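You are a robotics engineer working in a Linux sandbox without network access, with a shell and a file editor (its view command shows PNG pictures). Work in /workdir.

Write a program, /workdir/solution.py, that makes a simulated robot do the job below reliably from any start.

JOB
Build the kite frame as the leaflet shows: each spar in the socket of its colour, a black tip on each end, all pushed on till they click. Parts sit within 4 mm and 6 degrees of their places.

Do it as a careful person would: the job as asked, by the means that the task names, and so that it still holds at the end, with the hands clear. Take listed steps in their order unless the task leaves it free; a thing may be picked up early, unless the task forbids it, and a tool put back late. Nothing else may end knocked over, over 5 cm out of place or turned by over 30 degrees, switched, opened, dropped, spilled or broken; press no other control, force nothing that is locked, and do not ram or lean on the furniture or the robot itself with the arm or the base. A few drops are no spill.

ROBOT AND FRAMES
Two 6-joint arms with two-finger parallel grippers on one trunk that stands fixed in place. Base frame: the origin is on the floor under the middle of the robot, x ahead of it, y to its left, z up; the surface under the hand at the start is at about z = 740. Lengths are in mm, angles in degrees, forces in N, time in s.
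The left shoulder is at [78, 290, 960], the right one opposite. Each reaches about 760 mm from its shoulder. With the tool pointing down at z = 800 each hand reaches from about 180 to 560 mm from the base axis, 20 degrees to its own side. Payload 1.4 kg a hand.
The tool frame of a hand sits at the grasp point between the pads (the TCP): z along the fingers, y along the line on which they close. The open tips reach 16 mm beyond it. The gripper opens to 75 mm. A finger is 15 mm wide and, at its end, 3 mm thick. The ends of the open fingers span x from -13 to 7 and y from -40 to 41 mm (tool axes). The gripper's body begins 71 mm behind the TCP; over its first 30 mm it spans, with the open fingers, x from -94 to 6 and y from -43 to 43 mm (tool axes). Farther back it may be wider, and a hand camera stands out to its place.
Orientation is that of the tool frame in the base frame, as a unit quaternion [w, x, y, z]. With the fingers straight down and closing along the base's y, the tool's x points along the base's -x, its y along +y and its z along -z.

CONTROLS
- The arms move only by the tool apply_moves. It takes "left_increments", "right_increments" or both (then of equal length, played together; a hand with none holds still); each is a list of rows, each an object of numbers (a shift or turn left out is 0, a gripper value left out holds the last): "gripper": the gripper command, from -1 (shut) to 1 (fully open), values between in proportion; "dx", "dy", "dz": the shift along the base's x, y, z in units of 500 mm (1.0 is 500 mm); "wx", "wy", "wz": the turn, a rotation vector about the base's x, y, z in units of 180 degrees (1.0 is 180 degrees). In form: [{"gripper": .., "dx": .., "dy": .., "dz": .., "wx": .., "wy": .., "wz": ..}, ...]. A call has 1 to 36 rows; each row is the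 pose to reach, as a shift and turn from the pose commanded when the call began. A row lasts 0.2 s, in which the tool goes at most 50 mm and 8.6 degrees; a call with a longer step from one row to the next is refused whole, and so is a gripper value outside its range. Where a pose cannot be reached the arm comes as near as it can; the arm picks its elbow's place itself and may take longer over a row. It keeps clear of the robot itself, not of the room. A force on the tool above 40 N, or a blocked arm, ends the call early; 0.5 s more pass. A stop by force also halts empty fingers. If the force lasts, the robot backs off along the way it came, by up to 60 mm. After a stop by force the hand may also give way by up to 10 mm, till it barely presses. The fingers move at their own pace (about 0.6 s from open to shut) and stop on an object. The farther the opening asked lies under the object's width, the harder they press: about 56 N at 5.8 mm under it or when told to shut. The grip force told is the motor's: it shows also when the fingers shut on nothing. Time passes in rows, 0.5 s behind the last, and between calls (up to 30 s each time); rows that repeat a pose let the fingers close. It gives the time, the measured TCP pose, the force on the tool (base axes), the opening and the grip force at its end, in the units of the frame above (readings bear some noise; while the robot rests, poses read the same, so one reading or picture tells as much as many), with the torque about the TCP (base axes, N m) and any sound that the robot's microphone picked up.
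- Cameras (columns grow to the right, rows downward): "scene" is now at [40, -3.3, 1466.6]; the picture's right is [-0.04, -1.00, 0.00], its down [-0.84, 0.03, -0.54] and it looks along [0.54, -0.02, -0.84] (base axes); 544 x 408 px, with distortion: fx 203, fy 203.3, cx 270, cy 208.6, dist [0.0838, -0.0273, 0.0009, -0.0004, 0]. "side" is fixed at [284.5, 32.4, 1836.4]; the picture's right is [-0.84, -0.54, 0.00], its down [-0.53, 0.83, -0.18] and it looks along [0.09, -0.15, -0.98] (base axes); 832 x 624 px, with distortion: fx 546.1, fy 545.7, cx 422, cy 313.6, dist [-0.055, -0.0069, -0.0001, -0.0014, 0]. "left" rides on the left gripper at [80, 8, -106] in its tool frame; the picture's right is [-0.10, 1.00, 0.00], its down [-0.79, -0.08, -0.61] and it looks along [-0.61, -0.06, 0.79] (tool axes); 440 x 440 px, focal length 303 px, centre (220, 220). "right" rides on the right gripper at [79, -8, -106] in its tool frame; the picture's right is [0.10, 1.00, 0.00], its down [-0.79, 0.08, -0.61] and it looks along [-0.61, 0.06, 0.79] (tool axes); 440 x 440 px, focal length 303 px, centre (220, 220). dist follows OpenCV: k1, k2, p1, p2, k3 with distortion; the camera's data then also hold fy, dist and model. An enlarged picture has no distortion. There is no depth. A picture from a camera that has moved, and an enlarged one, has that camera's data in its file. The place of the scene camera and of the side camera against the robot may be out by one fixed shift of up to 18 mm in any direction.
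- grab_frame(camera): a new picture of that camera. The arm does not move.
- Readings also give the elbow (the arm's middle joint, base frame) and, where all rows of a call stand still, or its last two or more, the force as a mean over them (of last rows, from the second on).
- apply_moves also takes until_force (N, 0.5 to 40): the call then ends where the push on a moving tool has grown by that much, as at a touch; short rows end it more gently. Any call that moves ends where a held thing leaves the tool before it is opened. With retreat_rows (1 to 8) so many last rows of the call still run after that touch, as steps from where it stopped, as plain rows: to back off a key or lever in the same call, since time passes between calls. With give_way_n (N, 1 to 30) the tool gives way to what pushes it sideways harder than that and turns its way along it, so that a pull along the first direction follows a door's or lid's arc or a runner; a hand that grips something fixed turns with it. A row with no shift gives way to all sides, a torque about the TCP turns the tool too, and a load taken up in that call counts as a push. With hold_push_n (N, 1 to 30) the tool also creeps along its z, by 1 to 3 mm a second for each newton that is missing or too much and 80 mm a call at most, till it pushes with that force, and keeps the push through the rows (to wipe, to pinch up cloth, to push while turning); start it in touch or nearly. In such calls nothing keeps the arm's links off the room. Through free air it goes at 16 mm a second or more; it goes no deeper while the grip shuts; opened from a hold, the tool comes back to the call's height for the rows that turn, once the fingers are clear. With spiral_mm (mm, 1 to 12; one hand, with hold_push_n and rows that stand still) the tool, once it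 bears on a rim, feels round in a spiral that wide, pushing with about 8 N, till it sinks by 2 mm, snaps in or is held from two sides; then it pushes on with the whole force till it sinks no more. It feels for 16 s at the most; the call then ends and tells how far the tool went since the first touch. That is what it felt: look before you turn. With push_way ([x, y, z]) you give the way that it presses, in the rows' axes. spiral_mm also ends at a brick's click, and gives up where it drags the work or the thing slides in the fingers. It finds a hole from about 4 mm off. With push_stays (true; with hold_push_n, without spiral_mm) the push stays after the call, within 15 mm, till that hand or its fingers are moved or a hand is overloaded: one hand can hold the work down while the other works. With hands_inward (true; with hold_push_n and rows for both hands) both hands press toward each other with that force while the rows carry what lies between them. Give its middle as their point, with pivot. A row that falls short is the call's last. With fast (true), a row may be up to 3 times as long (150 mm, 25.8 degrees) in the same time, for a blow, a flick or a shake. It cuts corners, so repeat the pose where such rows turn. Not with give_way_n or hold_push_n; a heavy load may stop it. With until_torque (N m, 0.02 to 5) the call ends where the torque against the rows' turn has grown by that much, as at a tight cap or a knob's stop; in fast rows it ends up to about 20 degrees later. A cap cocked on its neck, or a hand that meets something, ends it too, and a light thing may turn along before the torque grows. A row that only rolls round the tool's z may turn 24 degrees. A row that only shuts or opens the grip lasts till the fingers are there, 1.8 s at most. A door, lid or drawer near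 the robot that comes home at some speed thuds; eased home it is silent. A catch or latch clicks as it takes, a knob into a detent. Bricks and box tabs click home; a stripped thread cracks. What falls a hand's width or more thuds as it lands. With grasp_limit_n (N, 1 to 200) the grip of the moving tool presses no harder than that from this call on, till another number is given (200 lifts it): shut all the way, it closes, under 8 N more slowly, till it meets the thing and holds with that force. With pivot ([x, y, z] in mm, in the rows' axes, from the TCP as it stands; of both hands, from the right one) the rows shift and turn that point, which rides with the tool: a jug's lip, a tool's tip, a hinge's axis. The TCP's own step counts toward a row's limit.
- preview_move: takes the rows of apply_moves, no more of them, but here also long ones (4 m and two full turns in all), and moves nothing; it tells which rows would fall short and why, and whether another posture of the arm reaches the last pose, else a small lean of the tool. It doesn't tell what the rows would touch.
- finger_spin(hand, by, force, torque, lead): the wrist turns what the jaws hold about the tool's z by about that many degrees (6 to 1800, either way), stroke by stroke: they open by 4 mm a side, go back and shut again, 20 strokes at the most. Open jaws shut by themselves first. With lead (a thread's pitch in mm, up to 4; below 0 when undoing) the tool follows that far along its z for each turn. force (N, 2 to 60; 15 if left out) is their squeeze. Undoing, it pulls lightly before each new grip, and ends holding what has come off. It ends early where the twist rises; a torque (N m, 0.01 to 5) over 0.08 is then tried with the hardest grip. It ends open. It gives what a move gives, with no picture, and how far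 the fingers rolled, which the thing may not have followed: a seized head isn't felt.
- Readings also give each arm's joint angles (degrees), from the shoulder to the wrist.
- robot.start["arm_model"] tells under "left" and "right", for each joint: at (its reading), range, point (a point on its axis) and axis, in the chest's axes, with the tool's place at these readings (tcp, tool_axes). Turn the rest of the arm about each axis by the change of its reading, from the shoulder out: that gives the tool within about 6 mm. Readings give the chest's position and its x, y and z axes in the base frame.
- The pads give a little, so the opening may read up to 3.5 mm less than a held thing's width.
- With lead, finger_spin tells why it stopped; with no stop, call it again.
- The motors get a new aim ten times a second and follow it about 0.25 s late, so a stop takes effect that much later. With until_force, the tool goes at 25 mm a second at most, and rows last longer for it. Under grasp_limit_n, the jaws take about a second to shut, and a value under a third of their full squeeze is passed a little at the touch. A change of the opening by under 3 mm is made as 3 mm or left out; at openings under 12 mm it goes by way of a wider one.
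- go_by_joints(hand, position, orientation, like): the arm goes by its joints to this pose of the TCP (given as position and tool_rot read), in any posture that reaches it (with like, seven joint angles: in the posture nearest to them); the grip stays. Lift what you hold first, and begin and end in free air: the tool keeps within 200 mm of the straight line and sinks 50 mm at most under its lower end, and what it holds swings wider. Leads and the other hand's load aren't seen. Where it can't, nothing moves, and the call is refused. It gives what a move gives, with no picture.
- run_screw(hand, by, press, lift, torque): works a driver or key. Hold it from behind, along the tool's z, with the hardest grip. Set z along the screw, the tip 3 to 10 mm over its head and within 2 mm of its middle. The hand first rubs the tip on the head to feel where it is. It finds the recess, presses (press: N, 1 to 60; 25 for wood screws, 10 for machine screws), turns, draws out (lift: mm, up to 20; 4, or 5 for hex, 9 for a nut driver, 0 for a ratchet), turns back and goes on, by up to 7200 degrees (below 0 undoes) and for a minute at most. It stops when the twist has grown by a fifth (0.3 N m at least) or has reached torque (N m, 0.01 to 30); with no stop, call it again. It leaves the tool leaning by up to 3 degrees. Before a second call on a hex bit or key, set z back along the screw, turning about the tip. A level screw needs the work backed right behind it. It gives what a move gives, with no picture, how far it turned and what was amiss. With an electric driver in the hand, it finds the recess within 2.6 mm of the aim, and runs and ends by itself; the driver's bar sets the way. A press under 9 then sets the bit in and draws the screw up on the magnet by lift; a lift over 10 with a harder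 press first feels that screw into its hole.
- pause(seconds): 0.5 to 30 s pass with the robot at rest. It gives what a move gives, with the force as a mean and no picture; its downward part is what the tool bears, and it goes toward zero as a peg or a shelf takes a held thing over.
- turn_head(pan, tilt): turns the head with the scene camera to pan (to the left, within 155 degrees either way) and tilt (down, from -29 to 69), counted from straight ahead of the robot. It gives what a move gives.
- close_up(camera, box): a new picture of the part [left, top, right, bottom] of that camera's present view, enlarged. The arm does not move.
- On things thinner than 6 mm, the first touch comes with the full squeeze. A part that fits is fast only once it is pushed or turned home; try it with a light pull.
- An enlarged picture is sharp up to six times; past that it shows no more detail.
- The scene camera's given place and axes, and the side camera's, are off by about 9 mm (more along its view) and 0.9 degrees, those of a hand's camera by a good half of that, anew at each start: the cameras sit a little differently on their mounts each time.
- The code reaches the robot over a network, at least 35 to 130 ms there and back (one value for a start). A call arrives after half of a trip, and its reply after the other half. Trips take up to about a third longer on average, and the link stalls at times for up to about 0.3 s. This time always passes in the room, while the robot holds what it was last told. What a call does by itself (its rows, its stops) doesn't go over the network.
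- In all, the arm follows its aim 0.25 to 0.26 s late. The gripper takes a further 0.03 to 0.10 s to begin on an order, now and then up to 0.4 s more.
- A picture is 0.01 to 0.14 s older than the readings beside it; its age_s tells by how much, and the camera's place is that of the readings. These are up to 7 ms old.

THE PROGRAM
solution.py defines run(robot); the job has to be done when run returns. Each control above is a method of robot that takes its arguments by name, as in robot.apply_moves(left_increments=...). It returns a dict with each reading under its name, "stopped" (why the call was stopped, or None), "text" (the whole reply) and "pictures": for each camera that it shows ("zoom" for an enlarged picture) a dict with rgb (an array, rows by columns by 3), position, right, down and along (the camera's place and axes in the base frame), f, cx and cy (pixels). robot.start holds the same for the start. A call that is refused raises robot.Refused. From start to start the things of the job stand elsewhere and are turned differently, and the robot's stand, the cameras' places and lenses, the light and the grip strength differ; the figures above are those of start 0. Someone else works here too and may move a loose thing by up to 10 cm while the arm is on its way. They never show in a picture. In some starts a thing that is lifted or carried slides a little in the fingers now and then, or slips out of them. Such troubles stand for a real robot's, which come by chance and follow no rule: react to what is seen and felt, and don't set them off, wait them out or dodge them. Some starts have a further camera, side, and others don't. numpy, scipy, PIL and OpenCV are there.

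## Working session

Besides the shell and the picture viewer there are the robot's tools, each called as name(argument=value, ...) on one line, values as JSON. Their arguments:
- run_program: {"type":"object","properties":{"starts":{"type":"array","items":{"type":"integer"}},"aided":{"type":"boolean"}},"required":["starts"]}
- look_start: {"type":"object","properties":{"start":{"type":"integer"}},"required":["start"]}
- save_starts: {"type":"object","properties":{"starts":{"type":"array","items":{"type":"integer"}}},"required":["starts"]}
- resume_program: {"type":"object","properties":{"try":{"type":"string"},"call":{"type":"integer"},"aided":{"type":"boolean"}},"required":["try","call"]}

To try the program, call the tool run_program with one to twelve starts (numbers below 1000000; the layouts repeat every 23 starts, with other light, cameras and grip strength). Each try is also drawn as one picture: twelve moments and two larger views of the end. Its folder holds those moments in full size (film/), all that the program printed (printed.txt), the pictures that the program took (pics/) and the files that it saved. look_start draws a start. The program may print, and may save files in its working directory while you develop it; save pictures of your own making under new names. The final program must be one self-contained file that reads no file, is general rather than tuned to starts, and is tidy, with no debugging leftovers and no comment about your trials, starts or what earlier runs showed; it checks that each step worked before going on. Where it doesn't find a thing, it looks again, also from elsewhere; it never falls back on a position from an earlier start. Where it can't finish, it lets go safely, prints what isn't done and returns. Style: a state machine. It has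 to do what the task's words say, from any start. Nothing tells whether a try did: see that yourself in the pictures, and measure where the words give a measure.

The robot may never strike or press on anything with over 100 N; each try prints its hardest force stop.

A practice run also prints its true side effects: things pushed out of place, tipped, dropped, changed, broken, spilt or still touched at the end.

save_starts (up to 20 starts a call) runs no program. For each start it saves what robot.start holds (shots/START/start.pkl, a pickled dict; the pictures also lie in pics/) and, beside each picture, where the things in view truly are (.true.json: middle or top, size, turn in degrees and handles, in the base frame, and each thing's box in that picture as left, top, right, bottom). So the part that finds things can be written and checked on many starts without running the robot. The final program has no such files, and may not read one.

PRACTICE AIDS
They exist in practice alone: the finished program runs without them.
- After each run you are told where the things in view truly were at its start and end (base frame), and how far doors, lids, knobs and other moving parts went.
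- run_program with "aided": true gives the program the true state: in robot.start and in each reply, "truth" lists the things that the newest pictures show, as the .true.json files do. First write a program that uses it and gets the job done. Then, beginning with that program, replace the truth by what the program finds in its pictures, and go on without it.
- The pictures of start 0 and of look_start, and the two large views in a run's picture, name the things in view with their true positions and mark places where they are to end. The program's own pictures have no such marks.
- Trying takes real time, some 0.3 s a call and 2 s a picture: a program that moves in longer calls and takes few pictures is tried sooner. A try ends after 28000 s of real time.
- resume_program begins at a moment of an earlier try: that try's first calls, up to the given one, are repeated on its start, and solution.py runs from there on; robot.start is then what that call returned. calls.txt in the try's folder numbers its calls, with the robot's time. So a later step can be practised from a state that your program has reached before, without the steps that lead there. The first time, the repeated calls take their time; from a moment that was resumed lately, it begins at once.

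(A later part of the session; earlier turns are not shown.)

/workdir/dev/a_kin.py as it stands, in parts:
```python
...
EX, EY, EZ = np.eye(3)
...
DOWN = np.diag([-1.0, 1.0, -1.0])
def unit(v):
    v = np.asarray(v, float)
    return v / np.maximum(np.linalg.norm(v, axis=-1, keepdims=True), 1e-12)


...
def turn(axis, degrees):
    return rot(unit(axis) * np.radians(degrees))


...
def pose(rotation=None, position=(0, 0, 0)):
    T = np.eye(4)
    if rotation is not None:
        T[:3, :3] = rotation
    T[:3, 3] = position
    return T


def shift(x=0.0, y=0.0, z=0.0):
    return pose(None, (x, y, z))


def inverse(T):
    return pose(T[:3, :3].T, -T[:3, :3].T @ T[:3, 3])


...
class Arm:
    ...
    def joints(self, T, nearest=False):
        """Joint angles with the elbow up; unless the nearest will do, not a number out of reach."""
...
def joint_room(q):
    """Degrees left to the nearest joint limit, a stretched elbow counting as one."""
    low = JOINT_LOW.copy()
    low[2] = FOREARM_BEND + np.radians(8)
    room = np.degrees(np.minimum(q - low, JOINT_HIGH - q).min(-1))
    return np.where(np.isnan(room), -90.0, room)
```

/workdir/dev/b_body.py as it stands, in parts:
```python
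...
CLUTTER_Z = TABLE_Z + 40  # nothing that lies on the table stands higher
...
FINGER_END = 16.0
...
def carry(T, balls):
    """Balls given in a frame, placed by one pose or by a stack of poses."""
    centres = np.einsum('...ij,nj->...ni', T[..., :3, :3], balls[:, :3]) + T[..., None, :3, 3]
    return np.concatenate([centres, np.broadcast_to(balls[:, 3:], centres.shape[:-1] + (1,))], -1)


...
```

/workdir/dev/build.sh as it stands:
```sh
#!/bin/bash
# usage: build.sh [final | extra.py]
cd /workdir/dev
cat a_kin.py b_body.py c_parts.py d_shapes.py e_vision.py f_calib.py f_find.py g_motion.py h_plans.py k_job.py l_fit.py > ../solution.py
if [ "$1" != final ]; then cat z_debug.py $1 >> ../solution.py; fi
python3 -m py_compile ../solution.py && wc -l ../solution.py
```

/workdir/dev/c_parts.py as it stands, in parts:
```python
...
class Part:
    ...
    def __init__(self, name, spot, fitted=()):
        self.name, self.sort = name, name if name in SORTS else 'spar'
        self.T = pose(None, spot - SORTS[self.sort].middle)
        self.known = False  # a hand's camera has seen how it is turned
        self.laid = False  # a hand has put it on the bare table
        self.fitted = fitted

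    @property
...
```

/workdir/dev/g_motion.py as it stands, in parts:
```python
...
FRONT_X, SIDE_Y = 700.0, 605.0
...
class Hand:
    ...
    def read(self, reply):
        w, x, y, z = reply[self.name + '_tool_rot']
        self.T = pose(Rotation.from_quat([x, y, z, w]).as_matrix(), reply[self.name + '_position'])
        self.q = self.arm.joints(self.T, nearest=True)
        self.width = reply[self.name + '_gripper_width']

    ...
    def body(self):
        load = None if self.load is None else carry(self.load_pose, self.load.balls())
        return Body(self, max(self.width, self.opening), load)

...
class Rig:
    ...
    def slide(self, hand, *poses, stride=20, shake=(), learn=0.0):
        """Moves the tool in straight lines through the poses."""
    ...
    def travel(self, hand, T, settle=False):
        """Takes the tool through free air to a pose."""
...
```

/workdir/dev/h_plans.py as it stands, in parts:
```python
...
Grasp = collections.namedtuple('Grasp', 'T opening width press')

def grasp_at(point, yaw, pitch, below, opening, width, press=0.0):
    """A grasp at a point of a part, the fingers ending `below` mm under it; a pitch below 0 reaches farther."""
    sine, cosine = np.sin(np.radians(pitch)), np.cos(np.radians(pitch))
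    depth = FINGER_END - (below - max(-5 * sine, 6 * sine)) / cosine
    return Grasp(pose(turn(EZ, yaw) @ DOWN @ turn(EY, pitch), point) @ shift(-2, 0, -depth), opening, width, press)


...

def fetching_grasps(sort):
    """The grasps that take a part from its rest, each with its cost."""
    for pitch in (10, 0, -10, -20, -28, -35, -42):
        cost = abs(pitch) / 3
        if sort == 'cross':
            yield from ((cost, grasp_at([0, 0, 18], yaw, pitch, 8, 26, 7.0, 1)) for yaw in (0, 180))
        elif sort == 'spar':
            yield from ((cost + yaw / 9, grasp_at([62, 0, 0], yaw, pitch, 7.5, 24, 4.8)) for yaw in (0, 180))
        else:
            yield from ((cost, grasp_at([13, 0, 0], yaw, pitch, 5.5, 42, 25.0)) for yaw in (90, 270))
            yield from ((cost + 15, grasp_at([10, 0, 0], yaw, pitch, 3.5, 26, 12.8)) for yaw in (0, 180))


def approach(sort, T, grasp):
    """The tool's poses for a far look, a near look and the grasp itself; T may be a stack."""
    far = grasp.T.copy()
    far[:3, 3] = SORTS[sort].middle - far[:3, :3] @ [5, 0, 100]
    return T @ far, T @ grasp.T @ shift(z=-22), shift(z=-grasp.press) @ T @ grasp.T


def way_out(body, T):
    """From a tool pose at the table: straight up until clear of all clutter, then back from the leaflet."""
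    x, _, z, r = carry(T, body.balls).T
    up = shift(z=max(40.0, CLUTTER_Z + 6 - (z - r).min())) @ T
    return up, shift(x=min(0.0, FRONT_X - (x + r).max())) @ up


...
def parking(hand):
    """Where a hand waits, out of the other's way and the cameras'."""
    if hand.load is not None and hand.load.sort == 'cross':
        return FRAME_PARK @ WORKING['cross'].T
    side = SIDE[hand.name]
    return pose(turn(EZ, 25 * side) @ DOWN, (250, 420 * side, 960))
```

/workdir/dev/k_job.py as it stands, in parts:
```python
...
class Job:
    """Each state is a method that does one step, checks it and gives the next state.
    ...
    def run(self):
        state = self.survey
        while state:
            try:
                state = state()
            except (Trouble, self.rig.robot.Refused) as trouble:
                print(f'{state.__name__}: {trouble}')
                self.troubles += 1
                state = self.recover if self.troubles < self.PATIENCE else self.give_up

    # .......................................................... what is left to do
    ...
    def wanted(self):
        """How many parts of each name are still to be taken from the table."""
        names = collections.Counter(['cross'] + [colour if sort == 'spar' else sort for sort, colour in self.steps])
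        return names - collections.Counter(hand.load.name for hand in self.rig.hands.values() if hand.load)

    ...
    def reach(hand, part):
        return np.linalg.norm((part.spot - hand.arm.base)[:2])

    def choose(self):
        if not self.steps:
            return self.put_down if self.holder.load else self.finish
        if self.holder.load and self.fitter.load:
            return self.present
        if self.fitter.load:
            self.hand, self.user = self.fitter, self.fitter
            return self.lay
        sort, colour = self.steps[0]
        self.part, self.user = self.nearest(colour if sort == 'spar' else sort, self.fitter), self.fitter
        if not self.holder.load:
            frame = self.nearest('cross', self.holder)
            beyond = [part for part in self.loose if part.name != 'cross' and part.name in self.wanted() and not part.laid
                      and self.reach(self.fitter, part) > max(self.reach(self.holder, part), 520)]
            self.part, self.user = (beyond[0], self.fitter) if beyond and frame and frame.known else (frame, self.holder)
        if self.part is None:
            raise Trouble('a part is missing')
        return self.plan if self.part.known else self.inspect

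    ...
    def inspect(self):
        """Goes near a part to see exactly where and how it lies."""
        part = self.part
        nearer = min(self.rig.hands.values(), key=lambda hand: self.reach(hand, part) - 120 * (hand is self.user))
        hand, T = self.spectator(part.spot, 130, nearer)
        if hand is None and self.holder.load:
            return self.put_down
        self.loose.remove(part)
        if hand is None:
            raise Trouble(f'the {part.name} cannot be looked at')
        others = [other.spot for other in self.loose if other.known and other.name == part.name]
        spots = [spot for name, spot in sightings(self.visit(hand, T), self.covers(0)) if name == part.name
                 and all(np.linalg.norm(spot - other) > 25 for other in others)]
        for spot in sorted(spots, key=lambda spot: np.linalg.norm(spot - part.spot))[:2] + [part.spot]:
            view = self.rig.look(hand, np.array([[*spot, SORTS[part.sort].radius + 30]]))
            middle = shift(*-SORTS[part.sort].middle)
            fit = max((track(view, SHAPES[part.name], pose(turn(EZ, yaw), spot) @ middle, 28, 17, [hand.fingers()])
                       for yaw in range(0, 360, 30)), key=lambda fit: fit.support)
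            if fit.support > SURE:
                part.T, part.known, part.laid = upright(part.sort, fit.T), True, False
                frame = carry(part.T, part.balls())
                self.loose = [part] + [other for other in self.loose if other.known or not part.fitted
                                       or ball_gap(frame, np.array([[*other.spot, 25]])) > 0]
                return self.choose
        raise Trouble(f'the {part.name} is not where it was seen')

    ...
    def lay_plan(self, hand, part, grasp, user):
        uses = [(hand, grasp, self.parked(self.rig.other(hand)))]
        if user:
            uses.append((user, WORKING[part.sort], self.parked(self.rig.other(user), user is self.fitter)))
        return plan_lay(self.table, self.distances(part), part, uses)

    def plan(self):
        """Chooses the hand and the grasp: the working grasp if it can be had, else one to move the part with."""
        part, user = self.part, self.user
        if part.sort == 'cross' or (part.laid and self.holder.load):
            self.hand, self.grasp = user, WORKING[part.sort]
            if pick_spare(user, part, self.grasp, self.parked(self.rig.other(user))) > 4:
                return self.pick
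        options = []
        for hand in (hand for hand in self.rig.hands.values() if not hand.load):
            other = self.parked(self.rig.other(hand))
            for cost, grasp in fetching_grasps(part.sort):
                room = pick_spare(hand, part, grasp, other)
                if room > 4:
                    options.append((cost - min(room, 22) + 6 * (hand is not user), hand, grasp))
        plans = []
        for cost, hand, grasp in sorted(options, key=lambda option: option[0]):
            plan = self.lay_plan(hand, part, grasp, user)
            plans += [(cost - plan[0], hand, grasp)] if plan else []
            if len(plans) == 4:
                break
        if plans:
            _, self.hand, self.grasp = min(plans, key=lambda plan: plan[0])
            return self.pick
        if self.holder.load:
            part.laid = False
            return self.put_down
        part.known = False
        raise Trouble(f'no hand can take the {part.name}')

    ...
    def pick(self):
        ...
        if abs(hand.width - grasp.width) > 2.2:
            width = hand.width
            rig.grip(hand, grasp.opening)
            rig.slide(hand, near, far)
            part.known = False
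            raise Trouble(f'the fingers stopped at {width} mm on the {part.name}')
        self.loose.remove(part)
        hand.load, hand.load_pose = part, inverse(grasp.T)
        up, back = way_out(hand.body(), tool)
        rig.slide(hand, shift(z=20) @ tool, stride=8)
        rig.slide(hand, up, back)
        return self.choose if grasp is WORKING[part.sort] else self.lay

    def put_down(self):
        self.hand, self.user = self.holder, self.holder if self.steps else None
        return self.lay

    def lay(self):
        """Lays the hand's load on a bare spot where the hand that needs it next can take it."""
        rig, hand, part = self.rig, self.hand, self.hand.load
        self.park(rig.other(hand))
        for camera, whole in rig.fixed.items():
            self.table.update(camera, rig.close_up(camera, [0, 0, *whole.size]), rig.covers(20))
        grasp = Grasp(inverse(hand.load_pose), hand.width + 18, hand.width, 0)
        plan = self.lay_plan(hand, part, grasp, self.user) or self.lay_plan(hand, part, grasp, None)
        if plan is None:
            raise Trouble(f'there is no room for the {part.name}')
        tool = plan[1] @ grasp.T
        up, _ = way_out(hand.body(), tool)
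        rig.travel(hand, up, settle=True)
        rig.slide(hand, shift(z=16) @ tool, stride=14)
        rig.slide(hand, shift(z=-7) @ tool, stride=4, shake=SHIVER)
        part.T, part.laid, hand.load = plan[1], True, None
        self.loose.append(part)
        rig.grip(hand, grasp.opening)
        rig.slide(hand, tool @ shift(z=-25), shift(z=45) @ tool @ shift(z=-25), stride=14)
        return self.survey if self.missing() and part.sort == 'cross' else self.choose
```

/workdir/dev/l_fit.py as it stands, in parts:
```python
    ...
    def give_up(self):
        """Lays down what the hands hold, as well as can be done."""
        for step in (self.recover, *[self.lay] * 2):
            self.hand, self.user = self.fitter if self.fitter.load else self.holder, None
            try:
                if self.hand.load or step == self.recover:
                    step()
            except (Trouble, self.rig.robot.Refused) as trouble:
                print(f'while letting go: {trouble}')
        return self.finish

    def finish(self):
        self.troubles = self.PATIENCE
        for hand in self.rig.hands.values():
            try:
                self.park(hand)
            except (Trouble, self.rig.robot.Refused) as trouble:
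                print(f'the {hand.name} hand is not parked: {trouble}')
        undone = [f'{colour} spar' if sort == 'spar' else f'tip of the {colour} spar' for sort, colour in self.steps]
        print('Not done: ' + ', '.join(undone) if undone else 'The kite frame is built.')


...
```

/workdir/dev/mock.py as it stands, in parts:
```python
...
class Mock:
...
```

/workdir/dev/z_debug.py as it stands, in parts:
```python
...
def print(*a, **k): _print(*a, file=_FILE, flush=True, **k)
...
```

View /workdir/start0/pics/000_side.png

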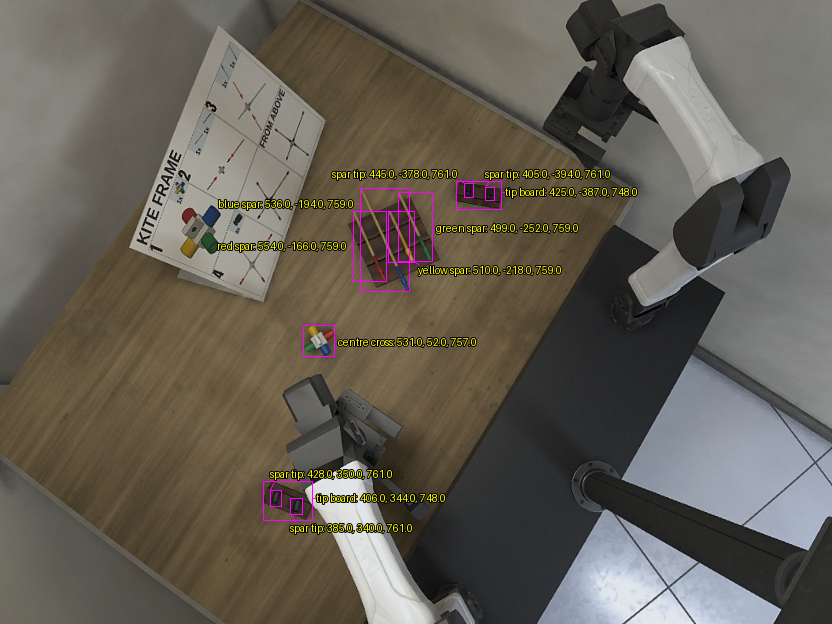

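```bash
cd /workdir/dev; python3 - <<'E'
import re
s=open('h_plans.py').read()
s=s.replace('''def grasp_at(point, yaw, pitch, below, opening, width, press=0.0):
    """A grasp at a point of a part, the fingers ending `below` mm under it; a pitch below 0 reaches farther."""
    sine, cosine = np.sin(np.radians(pitch)), np.cos(np.radians(pitch))
    depth = FINGER_END - (below - max(-5 * sine, 6 * sine)) / cosine
    return Grasp(pose(turn(EZ, yaw) @ DOWN @ turn(EY, pitch), point) @ shift(-2, 0, -depth), opening, width, press)
''','''def grasp_at(point, yaw, pitch, below, opening, width, press=0.0, roll=0.0):
    """A grasp at a point of a part, the fingers ending `below` mm under it; a pitch below 0 reaches farther."""
    sine, cosine = np.sin(np.radians(pitch)), np.cos(np.radians(pitch))
    depth = FINGER_END - (below - max(-5 * sine, 6 * sine)) / cosine
    axes = turn(EZ, yaw) @ turn(EX, roll) @ DOWN @ turn(EY, pitch)
    return Grasp(pose(axes, point) @ shift(-2, 0, -depth), opening, width, press)
''')
a=s.index('def fetching_grasps'); b=s.index('def approach')
s=s[:a]+'''def fetching_grasps(sort):
    """The grasps that take a part from its rest, each with its cost."""
    for pitch, roll, yaw in itertools.product((10, 0, -10, -20, -28, -35, -41, -47), (0, 10, -10, 20, -20), (0, 180)):
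        cost = abs(pitch) / 3 + abs(roll) * 0.7
        if sort == 'cross' and roll == 0:
            yield cost, grasp_at([0, 0, 18], yaw, pitch, 8, 26, 7.0, 1)
        elif sort == 'spar':
            yield cost + yaw / 18, grasp_at([62, 0, 0], yaw, pitch, 7.5, 24, 4.8, 0, roll)
        elif sort == 'tip':
            yield cost, grasp_at([13, 0, 0], yaw + 90, pitch, 6.5, 42, 25.0 + abs(roll) / 15, 0, roll)
            yield cost + 15, grasp_at([10, 0, 0], yaw, pitch, 3.5, 26, 12.8, 0, roll)


'''+s[b:]
s=s.replace('''    """From a tool pose at the table: straight up until clear of all clutter, then back from the leaflet."""
    x, _, z, r = carry(T, body.balls).T
    up = shift(z=max(40.0, CLUTTER_Z + 6 - (z - r).min())) @ T
    return up, shift(x=min(0.0, FRONT_X - (x + r).max())) @ up
''','''    """From a tool pose at the table: straight up, on until clear of all clutter, and back from the leaflet."""
    x, _, z, r = carry(T, body.balls).T
    inward = 20 * unit((body.arm.base - T[:3, 3])[:2]) * (joint_room(body.arm.joints(shift(z=60) @ T)) < 15)
    up = shift(*inward, max(40.0, CLUTTER_Z + 6 - (z - r).min())) @ T
    return shift(z=14) @ T, up, shift(x=min(0.0, FRONT_X - (x + r).max() - inward[0])) @ up
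''')
open('h_plans.py','w').write(s)
s=open('k_job.py').read()
s=s.replace('''        up, back = way_out(hand.body(), tool)
        rig.slide(hand, shift(z=20) @ tool, stride=8)
        rig.slide(hand, up, back)
''','''        lifted, up, back = way_out(hand.body(), tool)
        rig.slide(hand, lifted, stride=6)
        rig.slide(hand, up, back)
''')
s=s.replace('''        up, _ = way_out(hand.body(), tool)
        rig.travel(hand, up, settle=True)
        rig.slide(hand, shift(z=16) @ tool, stride=14)
''','''        lifted, up, _ = way_out(hand.body(), tool)
        rig.travel(hand, up, settle=True)
        rig.slide(hand, lifted, stride=14)
''')
open('k_job.py','w').write(s)
E
export OMP_NUM_THREADS=1 OPENBLAS_NUM_THREADS=1; (timeout 560 python3 mock.py 3 19 0 1 2 4 5 6 7 8 9 10 > /tmp/m1.txt 2>&1 &  timeout 560 python3 mock.py 16 22 11 12 13 14 15 17 18 20 21 > /tmp/m2.txt 2>&1; wait); cat /tmp/m1.txt /tmp/m2.txt | cut -c1-420
```

```text
The kite frame is built.
3 240 calls 128 pics 2497 rows 14s L:tip/48 (351,-47)r76 L:tip/50 (331,-306)r56 L:cro/0 (400,360)r110 L:cro R:blu/20 (363,-466)r79 R:blu R:yel/28 (420,-387)r78 R:yel R:gre/28 (400,-387)r68 R:gre R:red/28 (420,-387)r69 R:red R:tip R:tip R:tip/0 (417,-107)r106 R:tip R:tip/0 (417,-107)r106 R:tip (460,200)r65
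The kite frame is built.
16 230 calls 127 pics 2424 rows 16s L:tip/30 (369,-109)r96 R:blu/30 (347,-326)r54 L:red/35 (447,-86)r40 L:tip/34 (351,74)r76 L:cro R:blu R:yel/36 (387,-386)r65 R:yel R:gre/28 (367,-386)r74 R:gre R:red R:tip R:tip R:tip/0 (434,-149)r101 R:tip R:tip/10 (366,-189)r96 R:tip (460,400)r50
The kite frame is built.
22 239 calls 127 pics 2476 rows 13s L:tip/10 (369,11)r96 L:tip/20 (346,-169)r76 L:cro/10 (440,480)r80 L:cro R:blu/10 (374,-303)r94 R:blu R:yel/20 (420,-367)r96 R:yel R:gre/10 (420,-287)r103 R:gre R:red/28 (407,-306)r107 R:red R:tip R:tip R:tip/35 (517,-247)r191 R:tip R:tip/47 (520,-367)r191 R:tip (480,120)r55
The kite frame is built.
11 228 calls 126 pics 2404 rows 11s L:tip/10 (343,-107)r71 L:tip/10 (369,51)r96 L:cro R:blu/10 (347,-226)r74 R:blu R:yel/10 (367,-386)r94 R:yel R:gre/10 (367,-386)r74 R:gre R:red/10 (367,-386)r74 R:red R:tip R:tip R:tip/10 (363,-407)r91 R:tip R:tip/10 (363,-407)r91 R:tip (460,160)r61
The kite frame is built.
12 239 calls 131 pics 2532 rows 19s L:tip/28 (363,-167)r91 L:tip/35 (371,-7)r96 L:cro/0 (400,280)r105 L:cro R:blu/10 (367,-394)r45 R:blu R:yel/20 (354,-397)r74 R:yel R:gre/20 (354,-397)r72 R:gre R:red/10 (467,-186)r79 R:red R:tip R:tip R:tip/0 (420,-227)r151 R:tip R:tip/10 (383,-267)r111 R:tip (460,160)r57
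The kite frame is built.
13 242 calls 131 pics 2488 rows 17s L:tip/0 (429,46)r59 L:tip/20 (340,-87)r58 L:cro/20 (400,200)r110 L:cro R:blu/0 (346,-473)r59 R:blu R:yel/0 (334,-383)r54 R:yel R:gre/0 (347,-386)r59 R:gre R:red/0 (347,-386)r59 R:red R:tip R:tip R:tip/28 (451,-31)r121 R:tip R:tip/41 (429,46)r156 R:tip (460,180)r65
The kite frame is built.
14 243 calls 134 pics 2581 rows 18s L:tip/28 (351,-166)r76 R:red/22 (387,-366)r94 L:tip/41 (333,-243)r56 L:cro/0 (420,340)r125 L:cro R:blu/20 (327,-94)r38 R:blu R:yel/20 (327,-94)r38 R:yel R:gre/10 (446,-97)r100 R:gre R:red R:tip R:tip R:tip/10 (434,-89)r147 R:tip R:tip/10 (417,-107)r133 R:tip (460,380)r65
The kite frame is built.
15 239 calls 132 pics 2422 rows 16s L:tip/10 (369,51)r96 L:tip/20 (333,-23)r56 L:cro/10 (440,220)r107 L:cro R:blu/0 (379,-461)r61 R:blu R:yel/0 (453,-366)r70 R:yel R:gre/0 (453,-366)r70 R:gre R:red/0 (453,-366)r70 R:red R:tip R:tip R:tip/20 (386,-469)r106 R:tip R:tip/28 (386,-469)r106 R:tip (440,180)r45
The kite frame is built.
17 244 calls 131 pics 2533 rows 17s L:tip/0 (449,46)r107 L:tip/10 (343,-87)r71 L:cro/28 (440,400)r94 L:cro R:blu/0 (383,-14)r47 R:blu R:yel/0 (421,-41)r64 R:yel R:gre/0 (421,-41)r64 R:gre R:red/0 (379,1)r64 R:red R:tip R:tip R:tip/10 (451,-31)r125 R:tip R:tip/10 (451,-31)r125 R:tip (440,120)r45
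The kite frame is built.
18 239 calls 132 pics 2470 rows 17s L:tip/10 (389,-9)r116 L:tip/20 (353,-103)r76 L:cro/20 (380,440)r90 L:cro R:blu/20 (374,-303)r94 R:blu R:yel/28 (387,-346)r114 R:yel R:gre/20 (379,-461)r99 R:gre R:red/28 (394,-357)r114 R:red R:tip R:tip R:tip/20 (400,-347)r131 R:tip R:tip/28 (437,-147)r166 R:tip (480,140)r55
The kite frame is built.
20 229 calls 130 pics 2371 rows 16s L:tip/20 (449,46)r98 L:tip/35 (311,33)r36 L:cro R:blu/0 (354,-323)r74 R:blu R:yel/0 (433,-366)r91 R:yel R:gre/0 (407,-346)r94 R:gre R:red/0 (493,-346)r82 R:red R:tip R:tip R:tip/28 (389,-451)r116 R:tip R:tip/30 (403,-447)r126 R:tip (460,300)r65
The kite frame is built.
21 231 calls 126 pics 2399 rows 15s L:tip/28 (411,49)r78 L:tip/47 (353,-297)r76 L:cro R:blu/0 (460,-307)r69 R:blu R:yel/10 (440,-367)r78 R:yel R:gre/10 (440,-367)r78 R:gre R:red/10 (434,-123)r84 R:red R:tip R:tip R:tip/20 (420,-307)r121 R:tip R:tip/28 (474,-169)r144 R:tip (460,320)r65
```

```bash
cd /workdir/dev; export OMP_NUM_THREADS=1 OPENBLAS_NUM_THREADS=1; (timeout 280 python3 mock.py 0 1 2 4 5 6 7 8 9 10 > /tmp/m1.txt 2>&1 &  timeout 100 python3 -u - > /tmp/m2.txt 2>&1 <<'E'
import sys; sys.argv=['x']
exec(open('mock.py').read())
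_lp=Job.lay_plan
def lp(self,hand,part,grasp,user):
    t=time.time(); r=_lp(self,hand,part,grasp,user); print('  lay_plan',hand.name,part.name,grasp.T[:3,2]*100,None if r is None else round(r[0]),'%.1f'%(time.time()-t)); return r
Job.lay_plan=lp
M=Mock(19); M.log=[]; M.job=Job(M); M.job.run(); print(M.log)
E
wait); grep -v built /tmp/m1.txt | cut -c1-330; head -70 /tmp/m2.txt
```

```text
0 243 calls 131 pics 2552 rows 18s L:tip/0 (411,-11)r81 L:tip/0 (409,66)r53 L:cro/20 (480,220)r86 L:cro R:blu/0 (360,-193)r30 R:blu R:yel/0 (327,-214)r54 R:yel R:gre/0 (354,-163)r72 R:gre R:red/10 (379,-139)r99 R:red R:tip R:tip R:tip/0 (417,-127)r146 R:tip R:tip/0 (440,-187)r148 R:tip (460,120)r65
1 230 calls 124 pics 2371 rows 19s L:tip/10 (369,51)r96 L:tip/20 (333,-40)r56 L:cro R:blu/10 (553,-326)r54 R:blu R:yel/0 (513,-406)r59 R:yel R:gre/0 (513,-406)r54 R:gre R:red/0 (513,-406)r54 R:red R:tip R:tip R:tip/10 (431,-11)r96 R:tip R:tip/10 (431,-11)r96 R:tip (440,240)r43
2 241 calls 131 pics 2551 rows 17s L:tip/20 (397,-87)r84 L:tip/28 (411,9)r70 L:cro/10 (440,460)r100 L:cro R:blu/0 (327,-266)r54 R:blu R:yel/10 (360,-407)r74 R:yel R:gre/10 (360,-407)r49 R:gre R:red/0 (347,-406)r54 R:red R:tip R:tip R:tip/10 (451,-51)r128 R:tip R:tip/10 (451,-51)r128 R:tip (440,320)r45
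4 238 calls 128 pics 2473 rows 16s L:tip/28 (331,-186)r56 L:tip/41 (391,-254)r62 L:cro/20 (440,240)r110 L:cro R:blu/0 (480,-287)r71 R:blu R:yel/10 (460,-347)r82 R:yel R:gre/10 (379,-461)r99 R:gre R:red/10 (379,-461)r99 R:red R:tip R:tip R:tip/20 (420,-387)r151 R:tip R:tip/28 (426,-469)r106 R:tip (500,240)r55
5 232 calls 124 pics 2488 rows 16s L:tip/10 (306,-109)r36 L:tip/0 (407,123)r61 L:cro R:blu/0 (323,66)r39 R:blu R:yel/0 (339,61)r59 R:yel R:gre/0 (339,61)r59 R:gre R:red/0 (339,61)r59 R:red R:tip R:tip R:tip/10 (431,-11)r82 R:tip R:tip/10 (431,-11)r82 R:tip (460,180)r65
  lay_plan left tip [ -0. -17. -98.] 104 0.1
  lay_plan left tip [ -0. -34. -94.] 105 0.1
  lay_plan left tip [ -0. -47. -88.] 105 0.1
  lay_plan left tip [ 17. -17. -97.] 103 0.1
  lay_plan left tip [ -0. -17. -98.] 104 0.1
  lay_plan right red [ 73.   0. -68.] None 0.9
  lay_plan right red [ 66.   0. -75.] 111 0.1
  lay_plan right red [ 73.  12. -67.] None 0.9
  lay_plan right red [ 73. -12. -67.] None 0.9
  lay_plan left red [ 66. -13. -74.] 105 0.1
  lay_plan right red [ 66. -13. -74.] 111 0.1
  lay_plan left red [ 34. -32. -88.] 97 0.1
  lay_plan right red [ 66.   0. -75.] 111 0.1
  lay_plan left tip [ -0. -34. -94.] 105 0.1
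  lay_plan left tip [ -0. -47. -88.] 105 0.1
  lay_plan left tip [ 17. -17. -97.] 90 0.1
  lay_plan left tip [ -0. -57. -82.] 81 0.1
  lay_plan left tip [ -0. -34. -94.] 105 0.1
  lay_plan left cross [-17.   0. -98.] 111 0.1
  lay_plan left cross [-34.   0. -94.] 111 0.1
  lay_plan left cross [-47.   0. -88.] 111 0.1
  lay_plan left cross [-57.   0. -82.] 108 0.1
  lay_plan left cross [-17.   0. -98.] 111 0.2
  lay_plan right blue [ 57.   0. -82.] 76 0.3
  lay_plan right blue [ 66.   0. -75.] 77 0.3
  lay_plan right blue [ 73.   0. -68.] None 2.3
  lay_plan right blue [ 57. -14. -81.] 77 0.3
  lay_plan right blue [ 57.  14. -81.] 73 0.3
  lay_plan right blue [ 57.   0. -82.] 76 0.3
  lay_plan right yellow [ 73.   0. -68.] None 1.8
  lay_plan right yellow [ 73. -12. -67.] None 1.9
  lay_plan right yellow [ 73. -23. -64.] None 2.0
  lay_plan right yellow [ 73.  12. -67.] None 2.2
  lay_plan right yellow [ 73.  23. -64.] None 2.0
  lay_plan left cross [   0.    0. -100.] 111 0.5
  lay_plan right yellow [ 73.   0. -68.] None 1.9
  lay_plan right yellow [ 73. -12. -67.] None 2.0
  lay_plan right yellow [ 73. -23. -64.] None 1.4
  lay_plan right yellow [ 73.  12. -67.] None 1.6
  lay_plan right yellow [ 73.  23. -64.] None 1.4
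  lay_plan left cross [   0.    0. -100.] 111 0.4
  lay_plan right yellow [ 73.   0. -68.] None 1.9
  lay_plan right yellow [ 73. -12. -67.] None 1.2
  lay_plan right yellow [ 73. -23. -64.] None 1.0
  lay_plan right yellow [ 73.  12. -67.] None 1.6
  lay_plan right yellow [ 73.  23. -64.] None 1.7
  lay_plan left cross [   0.    0. -100.] 111 0.5
  lay_plan right yellow [ 73.   0. -68.] None 1.5
  lay_plan right yellow [ 73. -12. -67.] None 1.3
  lay_plan right yellow [ 73. -23. -64.] None 1.5
  lay_plan right yellow [ 73.  12. -67.] None 1.6
  lay_plan right yellow [ 73.  23. -64.] None 1.3
  lay_plan left cross [   0.    0. -100.] 111 0.3
  lay_plan right yellow [ 73.   0. -68.] None 1.2
  lay_plan right yellow [ 73. -12. -67.] None 0.9
  lay_plan right yellow [ 73. -23. -64.] None 0.9
  lay_plan right yellow [ 73.  12. -67.] None 1.2
  lay_plan right yellow [ 73.  23. -64.] None 1.2
  lay_plan left cross [   0.    0. -100.] 111 0.4
  lay_plan right yellow [ 73.   0. -68.] None 1.1
  lay_plan right yellow [ 73. -12. -67.] None 1.2
  lay_plan right yellow [ 73. -23. -64.] None 1.3
  lay_plan right yellow [ 73.  12. -67.] None 1.3
  lay_plan right yellow [ 73.  23. -64.] None 1.2
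  lay_plan left cross [   0.    0. -100.] 111 0.4
  lay_plan right yellow [ 73.   0. -68.] None 1.5
  lay_plan right yellow [ 73. -12. -67.] None 1.4
  lay_plan right yellow [ 73. -23. -64.] None 1.2
  lay_plan right yellow [ 73.  12. -67.] None 1.3
  lay_plan right yellow [ 73.  23. -64.] None 1.4
```

```bash
cd /workdir/dev; python3 - <<'E'
s=open('h_plans.py').read()
s=s.replace('''def approach(sort''','''def laying(T, width):
    """The grasp by which a part is laid down; a flat one is raised a little, to keep the camera off the table."""
    return Grasp(T @ pose(turn(EY, max(0.0, -38 - np.degrees(np.arcsin(T[2, 0]))))), width + 18, width, 0)


def approach(sort''')
open('h_plans.py','w').write(s)
s=open('k_job.py').read()
s=s.replace("plan = self.lay_plan(hand, part, grasp, user)\n","plan = self.lay_plan(hand, part, laying(grasp.T, grasp.width), user)\n")
s=s.replace("grasp = Grasp(inverse(hand.load_pose), hand.width + 18, hand.width, 0)","grasp = laying(inverse(hand.load_pose), hand.width)")
s=s.replace('''            beyond = [part for part in self.loose if part.name != 'cross' and part.name in self.wanted() and not part.laid
                      and self.reach(self.fitter, part) > max(self.reach(self.holder, part), 520)]
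''','''            beyond = [part for part in self.loose if part.name != 'cross' and part.name in self.wanted() and not part.laid
                      and (part.awkward or self.reach(self.fitter, part) > max(self.reach(self.holder, part), 520))]
''')
s=s.replace('''        if self.holder.load:
            part.laid = False
            return self.put_down
''','''        if self.holder.load:
            part.laid, part.awkward = False, True
            return self.put_down
''')
s=s.replace('''        if hand is None and self.holder.load:
            return self.put_down
''','''        if hand is None and self.holder.load:
            part.laid, part.awkward = False, True
            return self.put_down
''')
open('k_job.py','w').write(s)
s=open('c_parts.py').read()
s=s.replace('''        self.fitted = fitted
''','''        self.awkward = False  # the fitting hand cannot get it, so it is fetched while both hands are free
        self.fitted = fitted
''')
open('c_parts.py','w').write(s)
E
export OMP_NUM_THREADS=1 OPENBLAS_NUM_THREADS=1; (timeout 200 python3 mock.py 6 7 8 > /tmp/m1.txt 2>&1 &  timeout 200 python3 mock.py 19 9 10 > /tmp/m2.txt 2>&1; wait); cat /tmp/m1.txt /tmp/m2.txt | cut -c1-420
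```

```text
The kite frame is built.
19 243 calls 128 pics 2610 rows 14s L:tip/10 (369,31)r96 R:red/47 (407,-346)r114 L:tip/20 (343,-147)r71 L:cro/10 (380,480)r80 L:cro R:blu/41 (474,-303)r59 R:blu R:yel/47 (340,-407)r64 R:yel R:gre/47 (340,-407)r49 R:gre R:red R:tip R:tip R:tip/10 (409,-371)r136 R:tip R:tip/10 (443,-427)r146 R:tip (460,160)r62
The kite frame is built.
9 229 calls 127 pics 2388 rows 12s L:tip/28 (400,-127)r90 L:tip/35 (351,33)r76 L:cro R:blu/10 (374,-323)r79 R:blu R:yel/20 (387,-326)r114 R:yel R:gre/20 (400,-367)r89 R:gre R:red/20 (407,-346)r112 R:red R:tip R:tip R:tip/28 (400,-147)r114 R:tip R:tip/35 (451,-51)r122 R:tip (460,260)r65
The kite frame is built.
10 239 calls 131 pics 2528 rows 12s L:tip/0 (389,-9)r116 L:tip/10 (351,-86)r67 L:cro/20 (400,440)r110 L:cro R:blu/0 (347,-414)r59 R:blu R:yel/10 (347,-226)r74 R:yel R:gre/10 (347,-206)r74 R:gre R:red/10 (347,-394)r74 R:red R:tip R:tip R:tip/10 (451,-51)r135 R:tip R:tip/10 (451,-51)r135 R:tip (460,380)r62
```

```bash
cd /workdir/dev; export OMP_NUM_THREADS=1 OPENBLAS_NUM_THREADS=1; (timeout 100 python3 mock.py 7 8 > /tmp/m1.txt 2>&1 &  timeout 60 python3 -u - > /tmp/m2.txt 2>&1 <<'E'
import sys; sys.argv=['x']
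exec(open('mock.py').read())
_lp=Job.lay_plan
def lp(self,hand,part,grasp,user):
    t=time.time(); r=_lp(self,hand,part,grasp,user); print('  lay_plan',hand.name,part.name,part.spot,grasp.T[:3,2]*100,None if r is None else round(r[0]),'%.1f'%(time.time()-t),M.log[-3:]); return r
Job.lay_plan=lp
M=Mock(6); M.log=[]; M.job=Job(M); print([(t[0],t[1][:3,3].round(),t[1][:3,0]*10) for t in M.things]); M.job.run(); print(M.log)
E
wait); grep -v built /tmp/m1.txt | cut -c1-330; head -1 /tmp/m2.txt; sed -n 25,50p /tmp/m2.txt
```

```text
7 228 calls 128 pics 2408 rows 15s L:tip/0 (389,-9)r116 L:tip/20 (351,-106)r76 L:cro R:blu/10 (354,-317)r74 R:blu R:yel/20 (367,-334)r94 R:yel R:gre/20 (367,-334)r92 R:gre R:red/28 (354,-337)r74 R:red R:tip R:tip R:tip/0 (417,-107)r139 R:tip R:tip/10 (383,-287)r111 R:tip (460,80)r65
8 239 calls 127 pics 2478 rows 14s L:tip/20 (331,-126)r56 L:tip/28 (351,-194)r34 L:cro/0 (480,300)r117 L:cro R:blu/10 (363,-466)r79 R:blu R:yel/20 (420,-387)r69 R:yel R:gre/10 (400,-387)r69 R:gre R:red/10 (420,-387)r69 R:red R:tip R:tip R:tip/0 (371,-454)r96 R:tip R:tip/0 (371,-454)r96 R:tip (460,240)r60
[('cross', array([ 476., -104.,  750.]), array([-9., -4.,  0.])), ('yellow', array([ 397., -285.,  759.]), array([10., -0.,  0.])), ('tip', array([613., 272., 761.]), array([5., 8., 0.])), ('blue', array([ 345., -249.,  759.]), array([10., -0.,  0.])), ('tip', array([ 517., -432.,  761.]), array([6., 8., 0.])), ('red', array([ 386., -216.,  759.]), array([10., -0.,  0.])), ('tip', array([650., 249., 761.]), array([5., 8., 0.])), ('green', array([ 383., -318.,  759.]), array([10., -0.,  0.])), ('tip', array([ 553., -457.,  761.]), array([6., 8., 0.]))]
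  lay_plan left cross [500. -20. 754.] [ 57.   0. -82.] 111 0.1 ['(500,-20)r129', 'R:cro/20', '(500,-20)r129']
  lay_plan left cross [500. -20. 754.] [ 62.   0. -79.] 111 0.1 ['(500,-20)r129', 'R:cro/20', '(500,-20)r129']
  lay_plan right cross [500. -20. 754.] [-47.   0. -88.] 111 0.1 ['(500,-20)r129', 'R:cro/20', '(500,-20)r129']
  lay_plan right cross [500. -20. 748.] [-34.   0. -94.] None 0.9 ['R:cro/20', '(500,-20)r129', 'R:cro/20']
  lay_plan right cross [500. -20. 748.] [-34.   0. -94.] 86 0.2 ['R:cro/20', '(500,-20)r129', 'R:cro/20']
  lay_plan right cross [500. -20. 754.] [-34.   0. -94.] 111 0.1 ['(500,-20)r129', 'R:cro/20', '(500,-20)r129']
  lay_plan left cross [500. -20. 754.] [ 57.   0. -82.] 111 0.2 ['(500,-20)r129', 'R:cro/20', '(500,-20)r129']
  lay_plan left cross [500. -20. 754.] [ 62.   0. -79.] 111 0.2 ['(500,-20)r129', 'R:cro/20', '(500,-20)r129']
  lay_plan right cross [500. -20. 754.] [-47.   0. -88.] 111 0.1 ['(500,-20)r129', 'R:cro/20', '(500,-20)r129']
  lay_plan right cross [500. -20. 748.] [-34.   0. -94.] None 0.9 ['R:cro/20', '(500,-20)r129', 'R:cro/20']
  lay_plan right cross [500. -20. 748.] [-34.   0. -94.] 86 0.2 ['R:cro/20', '(500,-20)r129', 'R:cro/20']
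  lay_plan right cross [500. -20. 754.] [-34.   0. -94.] 111 0.2 ['(500,-20)r129', 'R:cro/20', '(500,-20)r129']
  lay_plan left cross [500. -20. 754.] [ 57.   0. -82.] 111 0.2 ['(500,-20)r129', 'R:cro/20', '(500,-20)r129']
  lay_plan left cross [500. -20. 754.] [ 62.   0. -79.] 111 0.2 ['(500,-20)r129', 'R:cro/20', '(500,-20)r129']
  lay_plan right cross [500. -20. 754.] [-47.   0. -88.] 111 0.1 ['(500,-20)r129', 'R:cro/20', '(500,-20)r129']
  lay_plan right cross [500. -20. 748.] [-34.   0. -94.] None 0.9 ['R:cro/20', '(500,-20)r129', 'R:cro/20']
  lay_plan right cross [500. -20. 748.] [-34.   0. -94.] 86 0.2 ['R:cro/20', '(500,-20)r129', 'R:cro/20']
  lay_plan right cross [500. -20. 754.] [-34.   0. -94.] 111 0.2 ['(500,-20)r129', 'R:cro/20', '(500,-20)r129']
  lay_plan left cross [500. -20. 754.] [ 57.   0. -82.] 111 0.2 ['(500,-20)r129', 'R:cro/20', '(500,-20)r129']
  lay_plan left cross [500. -20. 754.] [ 62.   0. -79.] 111 0.2 ['(500,-20)r129', 'R:cro/20', '(500,-20)r129']
  lay_plan right cross [500. -20. 754.] [-47.   0. -88.] 111 0.2 ['(500,-20)r129', 'R:cro/20', '(500,-20)r129']
  lay_plan right cross [500. -20. 748.] [-34.   0. -94.] None 0.9 ['R:cro/20', '(500,-20)r129', 'R:cro/20']
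  lay_plan right cross [500. -20. 748.] [-34.   0. -94.] 86 0.2 ['R:cro/20', '(500,-20)r129', 'R:cro/20']
  lay_plan right cross [500. -20. 754.] [-34.   0. -94.] 111 0.1 ['(500,-20)r129', 'R:cro/20', '(500,-20)r129']
  lay_plan left cross [500. -20. 754.] [ 57.   0. -82.] 111 0.2 ['(500,-20)r129', 'R:cro/20', '(500,-20)r129']
  lay_plan left cross [500. -20. 754.] [ 62.   0. -79.] 111 0.2 ['(500,-20)r129', 'R:cro/20', '(500,-20)r129']
```

```bash
cd /workdir/dev; python3 - <<'E'
s=open('h_plans.py').read()
s=s.replace("    if hand.load is not None and hand.load.sort == 'cross':","    if hand.name == 'left' and hand.load and hand.load.sort == 'cross':")
open('h_plans.py','w').write(s)
s=open('k_job.py').read()
s=s.replace('''        while state:
            try:
                state = state()
            except (Trouble, self.rig.robot.Refused) as trouble:
                print(f'{state.__name__}: {trouble}')
                self.troubles += 1
                state = self.recover if self.troubles < self.PATIENCE else self.give_up
''','''        while state and self.troubles < self.PATIENCE:
            try:
                state = state()
            except (Trouble, self.rig.robot.Refused) as trouble:
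                print(f'{state.__name__}: {trouble}')
                state, self.troubles = self.recover, self.troubles + 1
        if state:
            self.give_up()
        self.finish()
''')
s=s.replace("return self.put_down if self.holder.load else self.finish","return self.put_down if self.holder.load else None")
s=s.replace('''                return self.pick
        options = []
''','''                return self.pick
        options, self.troubles = [], self.troubles + part.laid
''')
s=s.replace('''    def put_down(self):
''','''    def put_down(self):
        self.troubles += 1
''')
open('k_job.py','w').write(s)
s=open('l_fit.py').read()
s=s.replace('''                print(f'while letting go: {trouble}')
        return self.finish
''','''                print(f'while letting go: {trouble}')
''').replace('''        self.troubles = self.PATIENCE
''','')
open('l_fit.py','w').write(s)
E
export OMP_NUM_THREADS=1 OPENBLAS_NUM_THREADS=1; timeout 100 python3 mock.py 6 | cut -c1-400; ./build.sh
```

```text
The kite frame is built.
6 245 calls 131 pics 2556 rows 10s L:tip/28 (343,-107)r70 L:tip/35 (331,13)r56 R:cro/20 (380,140)r85 L:cro R:blu/0 (486,-117)r51 R:blu R:yel/0 (334,-403)r54 R:yel R:gre/0 (334,-383)r54 R:gre R:red/0 (334,-383)r54 R:red R:tip R:tip R:tip/10 (451,-51)r131 R:tip R:tip/20 (451,-51)r131 R:tip (460,280)r65
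1616 ../solution.py
```

run_program(starts=[0])

```text
start 0: the program ran to its end; ended at 1817 s after 661 calls; force stops 1, the hardest at 40 N; side effects: none; picture: runs/019_start0/film.png
truly, at the start (base frame, mm): centre cross middle [531.0, 52.0, 757.0], turned 156.0 degrees; yellow spar middle [510.0, -218.0, 759.0], turned -123.0 degrees; spar tip middle [385.0, 340.0, 761.0], turned 12.0 degrees; blue spar middle [536.0, -194.0, 759.0], turned -123.0 degrees; spar tip middle [405.0, -394.0, 761.0], turned 22.0 degrees; red spar middle [554.0, -166.0, 759.0], turned -123.0 degrees; spar tip middle [428.0, 350.0, 761.0], turned 12.0 degrees; green spar middle [499.0, -252.0, 759.0], turned -123.0 degrees; spar tip middle [445.0, -378.0, 761.0], turned 22.0 degrees; tip board middle [406.0, 344.0, 748.0], turned -77.0 degrees; tip board middle [425.0, -387.0, 748.0], turned -68.0 degrees
truly, at the end (base frame, mm): centre cross middle [480.0, 181.0, 757.0], turned 73.0 degrees; yellow spar middle [458.0, 110.0, 748.0], turned -17.0 degrees; spar tip middle [319.0, 220.0, 747.0], turned -105.0 degrees; blue spar middle [521.0, 316.0, 745.0], turned 166.0 degrees; spar tip middle [405.0, -394.0, 761.0], turned 22.0 degrees; red spar middle [343.0, -151.0, 744.0], turned 30.0 degrees; spar tip middle [318.0, 79.0, 747.0], turned -136.0 degrees; green spar middle [572.0, 153.0, 748.0], turned -108.0 degrees; spar tip middle [445.0, -378.0, 761.0], turned 22.0 degrees; tip board middle [406.0, 342.0, 748.0], turned -77.0 degrees; tip board middle [425.0, -387.0, 748.0], turned -68.0 degrees; spar rest middle [518.0, -205.0, 750.0], turned -123.0 degrees
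30 recoveries; Not done: red spar, tip of the blue spar, tip of the yellow spar, tip of the green spar, tip of the red spar
```

```bash
cd /workdir/runs/019_start0; wc -l log.txt; head -150 log.txt | cut -c1-170
```

```text
634 log.txt
[0 t=0] survey   
    loose [('tip', [423, 355]), ('tip', [379, 345]), ('cross', [513, 68]), ('blue', [451, -144]), ('red', [503, -137]), ('yellow', [476, -201]), ('green', [447, -222]), (
[17 t=4] calibrate   
calibrate: the fingertips are not seen clearly
[19 t=12] recover   
[19 t=12] calibrate   
calibrate: the fingertips are not seen clearly
[21 t=13] recover   
[21 t=13] calibrate   
calibrate: the fingertips are not seen clearly
[23 t=14] recover   
[23 t=14] calibrate   
    errors [array([-0.2, -2.9,  4.5]), array([0., 0., 0.])]
[26 t=20] calibrate   
calibrate: the fingertips are not seen clearly
[28 t=24] recover   
[28 t=24] calibrate   
calibrate: the fingertips are not seen clearly
[30 t=25] recover   
[30 t=25] calibrate   
calibrate: the fingertips are not seen clearly
[32 t=26] recover   
[32 t=26] calibrate   
calibrate: the fingertips are not seen clearly
[34 t=27] recover   
[34 t=27] calibrate   
    errors [array([-0.2, -2.9,  4.5]), array([-3.4, -0.2,  8. ])]
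[37 t=33] scan   
    loose [('tip', [423, 355]), ('tip', [379, 345]), ('cross', [513, 68]), ('blue', [451, -144]), ('red', [503, -137]), ('yellow', [476, -201]), ('green', [447, -222]), (
[37 t=33] inspect cross [513.3  68.  755. ] 
    at [540.8  43.9 752.3] axis [-9.3  3.7 -0.7] support 0.90
[40 t=37] inspect tip [423. 355. 755.] 
    at [430.6 357.4 750.2] axis [-2.5  9.7  0.7] support 0.80
[43 t=42] plan tip [430.6 357.4 750.2] 
    grasp (array([  0.,   0., -10.]), 25.0) 0.7s
[43 t=42] pick tip [430.6 357.4 750.2] left
      v2 tip 0.75 d [-4.5 -1.8  3.5] a 1.0
      v2 tip 0.57 d [ 5.5  3.  -0.2] a 6.6
      v3 tip 0.66 d [-0.7  2.8  2.1] a 0.9
      v3 tip 0.44 d [ 2.1 -2.6  1.6] a 7.3
    width 25.1
[51 t=60] lay   left
    laid tip [309.2  70.8 747. ] [ 7.1 -7.1  0. ]
[58 t=76] inspect tip [379.5 344.9 755. ] 
    at [387.5 345.3 751.2] axis [-2.4  9.7  0.7] support 0.75
[61 t=80] plan tip [387.5 345.3 751.2] 
    grasp (array([-0. , -1.7, -9.8]), 25.0) 0.8s
[61 t=80] pick tip [387.5 345.3 751.2] left
      v5 tip 0.82 d [-2.6 -5.   6. ] a 2.1
      v5 tip 0.53 d [3.7 4.1 5.4] a 7.5
      v6 tip 0.69 d [-0.6  3.3  0.8] a 0.4
      v6 tip 0.47 d [ 1.3 -2.5 -0.3] a 6.9
    width 25.1
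[69 t=98] lay   left
   >> 74 None ["left hand out of reach, approached as far as the arm can: row 2 (row 2: the arm would meet the robot's body; short by 5.0 mm and 0.0 degrees)"]
lay: a move was cut short: out of reach
[74 t=106] recover   
[75 t=108] inspect blue [ 450.7 -143.9  755. ] 
    at [ 459.1 -146.4  769.6] axis [ 8.5 -5.3  0.4] support 0.89
[79 t=116] plan blue [ 459.1 -146.4  769.6] 
    grasp (array([  0.,   0., -10.]), 4.8) 1.1s
[79 t=116] pick blue [ 459.1 -146.4  769.6] right
      v8 blue 0.96 d [-2.5  0.5 -6.8] a 0.3
      v9 blue 0.92 d [-0.4  1.7 -4.1] a 2.5
    width 4.3
[87 t=137] lay   right
    laid blue [ 259.1 -160.9  744.8] [7.1 7.1 0. ]
[94 t=152] plan blue [ 259.1 -160.9  744.8] 
    grasp working 0.0s
[94 t=152] pick blue [ 259.1 -160.9  744.8] right
      v10 blue 0.90 d [-0.7  1.2  4.2] a 5.1
      v11 blue 0.93 d [ 0.7  0.5 -1.7] a 2.4
    width 4.5
[102 t=165] present   
      v12 blue 0.83 d [0.3 1.  2.8] a 0.2
      v13 tip 0.90 d [-0.7  2.   2.6] a 1.0
[104 t=165] lay   left
    laid tip [312.6 216.6 747. ] [ 9.7 -2.6  0. ]
[112 t=184] lay   right
    laid blue [ 253.5 -196.6  744.8] [5.  8.7 0. ]
[120 t=202] plan cross [540.8  43.9 752.3] 
    grasp (array([-3.4,  0. , -9.4]), 7.0) 1.0s
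[120 t=202] pick cross [540.8  43.9 752.3] left
      v14 cross 0.88 d [1.1 1.8 3.2] a 1.4
      v15 cross 0.84 d [ 2.   1.6 -1.1] a 1.7
    width 7.0
[129 t=222] lay   left
    laid cross [460. 160. 754.] [2.6 9.7 0. ]
[136 t=236] plan cross [460. 160. 754.] 
    grasp working 0.0s
[136 t=236] pick cross [460. 160. 754.] left
      v16 cross 0.91 d [ 12.  -11.7  -6.2] a 3.2
      v17 cross 0.93 d [-4.2  1.8  1.3] a 1.8
    width 7.0
[144 t=255] plan blue [ 253.5 -196.6  744.8] 
    grasp working 0.0s
[144 t=255] pick blue [ 253.5 -196.6  744.8] right
      v18 blue 0.91 d [ 2.1 -1.6  5.2] a 5.1
      v19 blue 0.90 d [ 1.   0.7 -2.8] a 2.6
    width 4.5
[153 t=273] present   
      v20 blue 0.91 d [-0.2  0.9  4.8] a 1.4
      v21 cross 0.89 d [ 0.2 -0.6 -1.6] a 2.1
      v22 blue 0.80 d [-0.5  0.1 -2.6] a 0.6
      v22 cross 0.86 d [ 0.5 14.  10.9] a 3.7
[159 t=290] align   
      v23 blue 0.88 d [ 0.   0.1 -0.5] a 0.2
      v23 cross 0.89 d [-0.8 -1.5 -0.4] a 1.3
      v24 blue 0.89 d [-0.  -0.4  0.2] a 0.3
      v24 cross 0.91 d [ 0.7 -2.3 -0.2] a 0.9
      v25 blue 0.88 d [0.  0.3 0.5] a 0.2
      v25 cross 0.90 d [ 0.3 -0.4  0.1] a 0.7
[164 t=297] insert   
in [-3.6  5.4  3. ]
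[169 t=330] align   
      v26 blue 0.88 d [-0.2 -0.1  0.1] a 0.4
      v26 cross 0.87 d [-1.1  1.3  0.2] a 0.6
      v27 blue 0.88 d [ 0.1  0.2 -0.4] a 0.7
      v27 cross 0.91 d [0.2 1.1 0.3] a 1.5
[172 t=334] insert   
in [-3.2  3.9  3.2]
[177 t=367] align   
      v28 blue 0.84 d [ 0.3 -0.1  0.1] a 0.7
      v28 cross 0.92 d [ 0.4 -0.4 -0.8] a 0.8
      v29 blue 0.88 d [ 0.1 -0.   0.1] a 0.3
      v29 cross 0.92 d [-1.1 -0.   0.8] a 0.5
      v30 blue 0.87 d [-0.4 -0.1  0. ] a 0.1
      v30 cross 0.92 d [ 0.5  0.3 -0.4] a 0.3
      v31 blue 0.87 d [-0.1  0.1 -0.4] a 0.4
      v31 cross 0.91 d [0.  0.7 0.1] a 0.3
[184 t=378] insert   
in [-20.7   7.7   1.5]
[189 t=411] align   
      v32 blue 0.89 d [ 0.5 -0.4 -0. ] a 0.1
      v32 cross 0.90 d [ 1.2 -0.7 -0.1] a 0.2
      v33 blue 0.89 d [-0.4  0.4  0.2] a 0.1
      v33 cross 0.87 d [-0.7  0.1  0.4] a 0.1
[192 t=414] insert   
in [-16.6  -5.4  -0.1]
[194 t=430] press   
press 10 [-16.7  -5.7  -0.2] []
   >> 196 None ['heard: snap']
press 15 [-17.1  -6.1  -0.6] ['heard: snap']
pull [-13.3  -7.   -1. ]
[199 t=460] release   
[202 t=467] inspect yellow [ 476.4 -200.6  755. ] 
    at [ 484.4 -204.   771.6] axis [ 8.4 -5.3  0.8] support 0.93
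[206 t=474] plan yellow [ 484.4 -204.   771.6] 
    grasp (array([  0.,   0., -10.]), 4.8) 0.7s
[206 t=474] pick yellow [ 484.4 -204.   771.6] right
```

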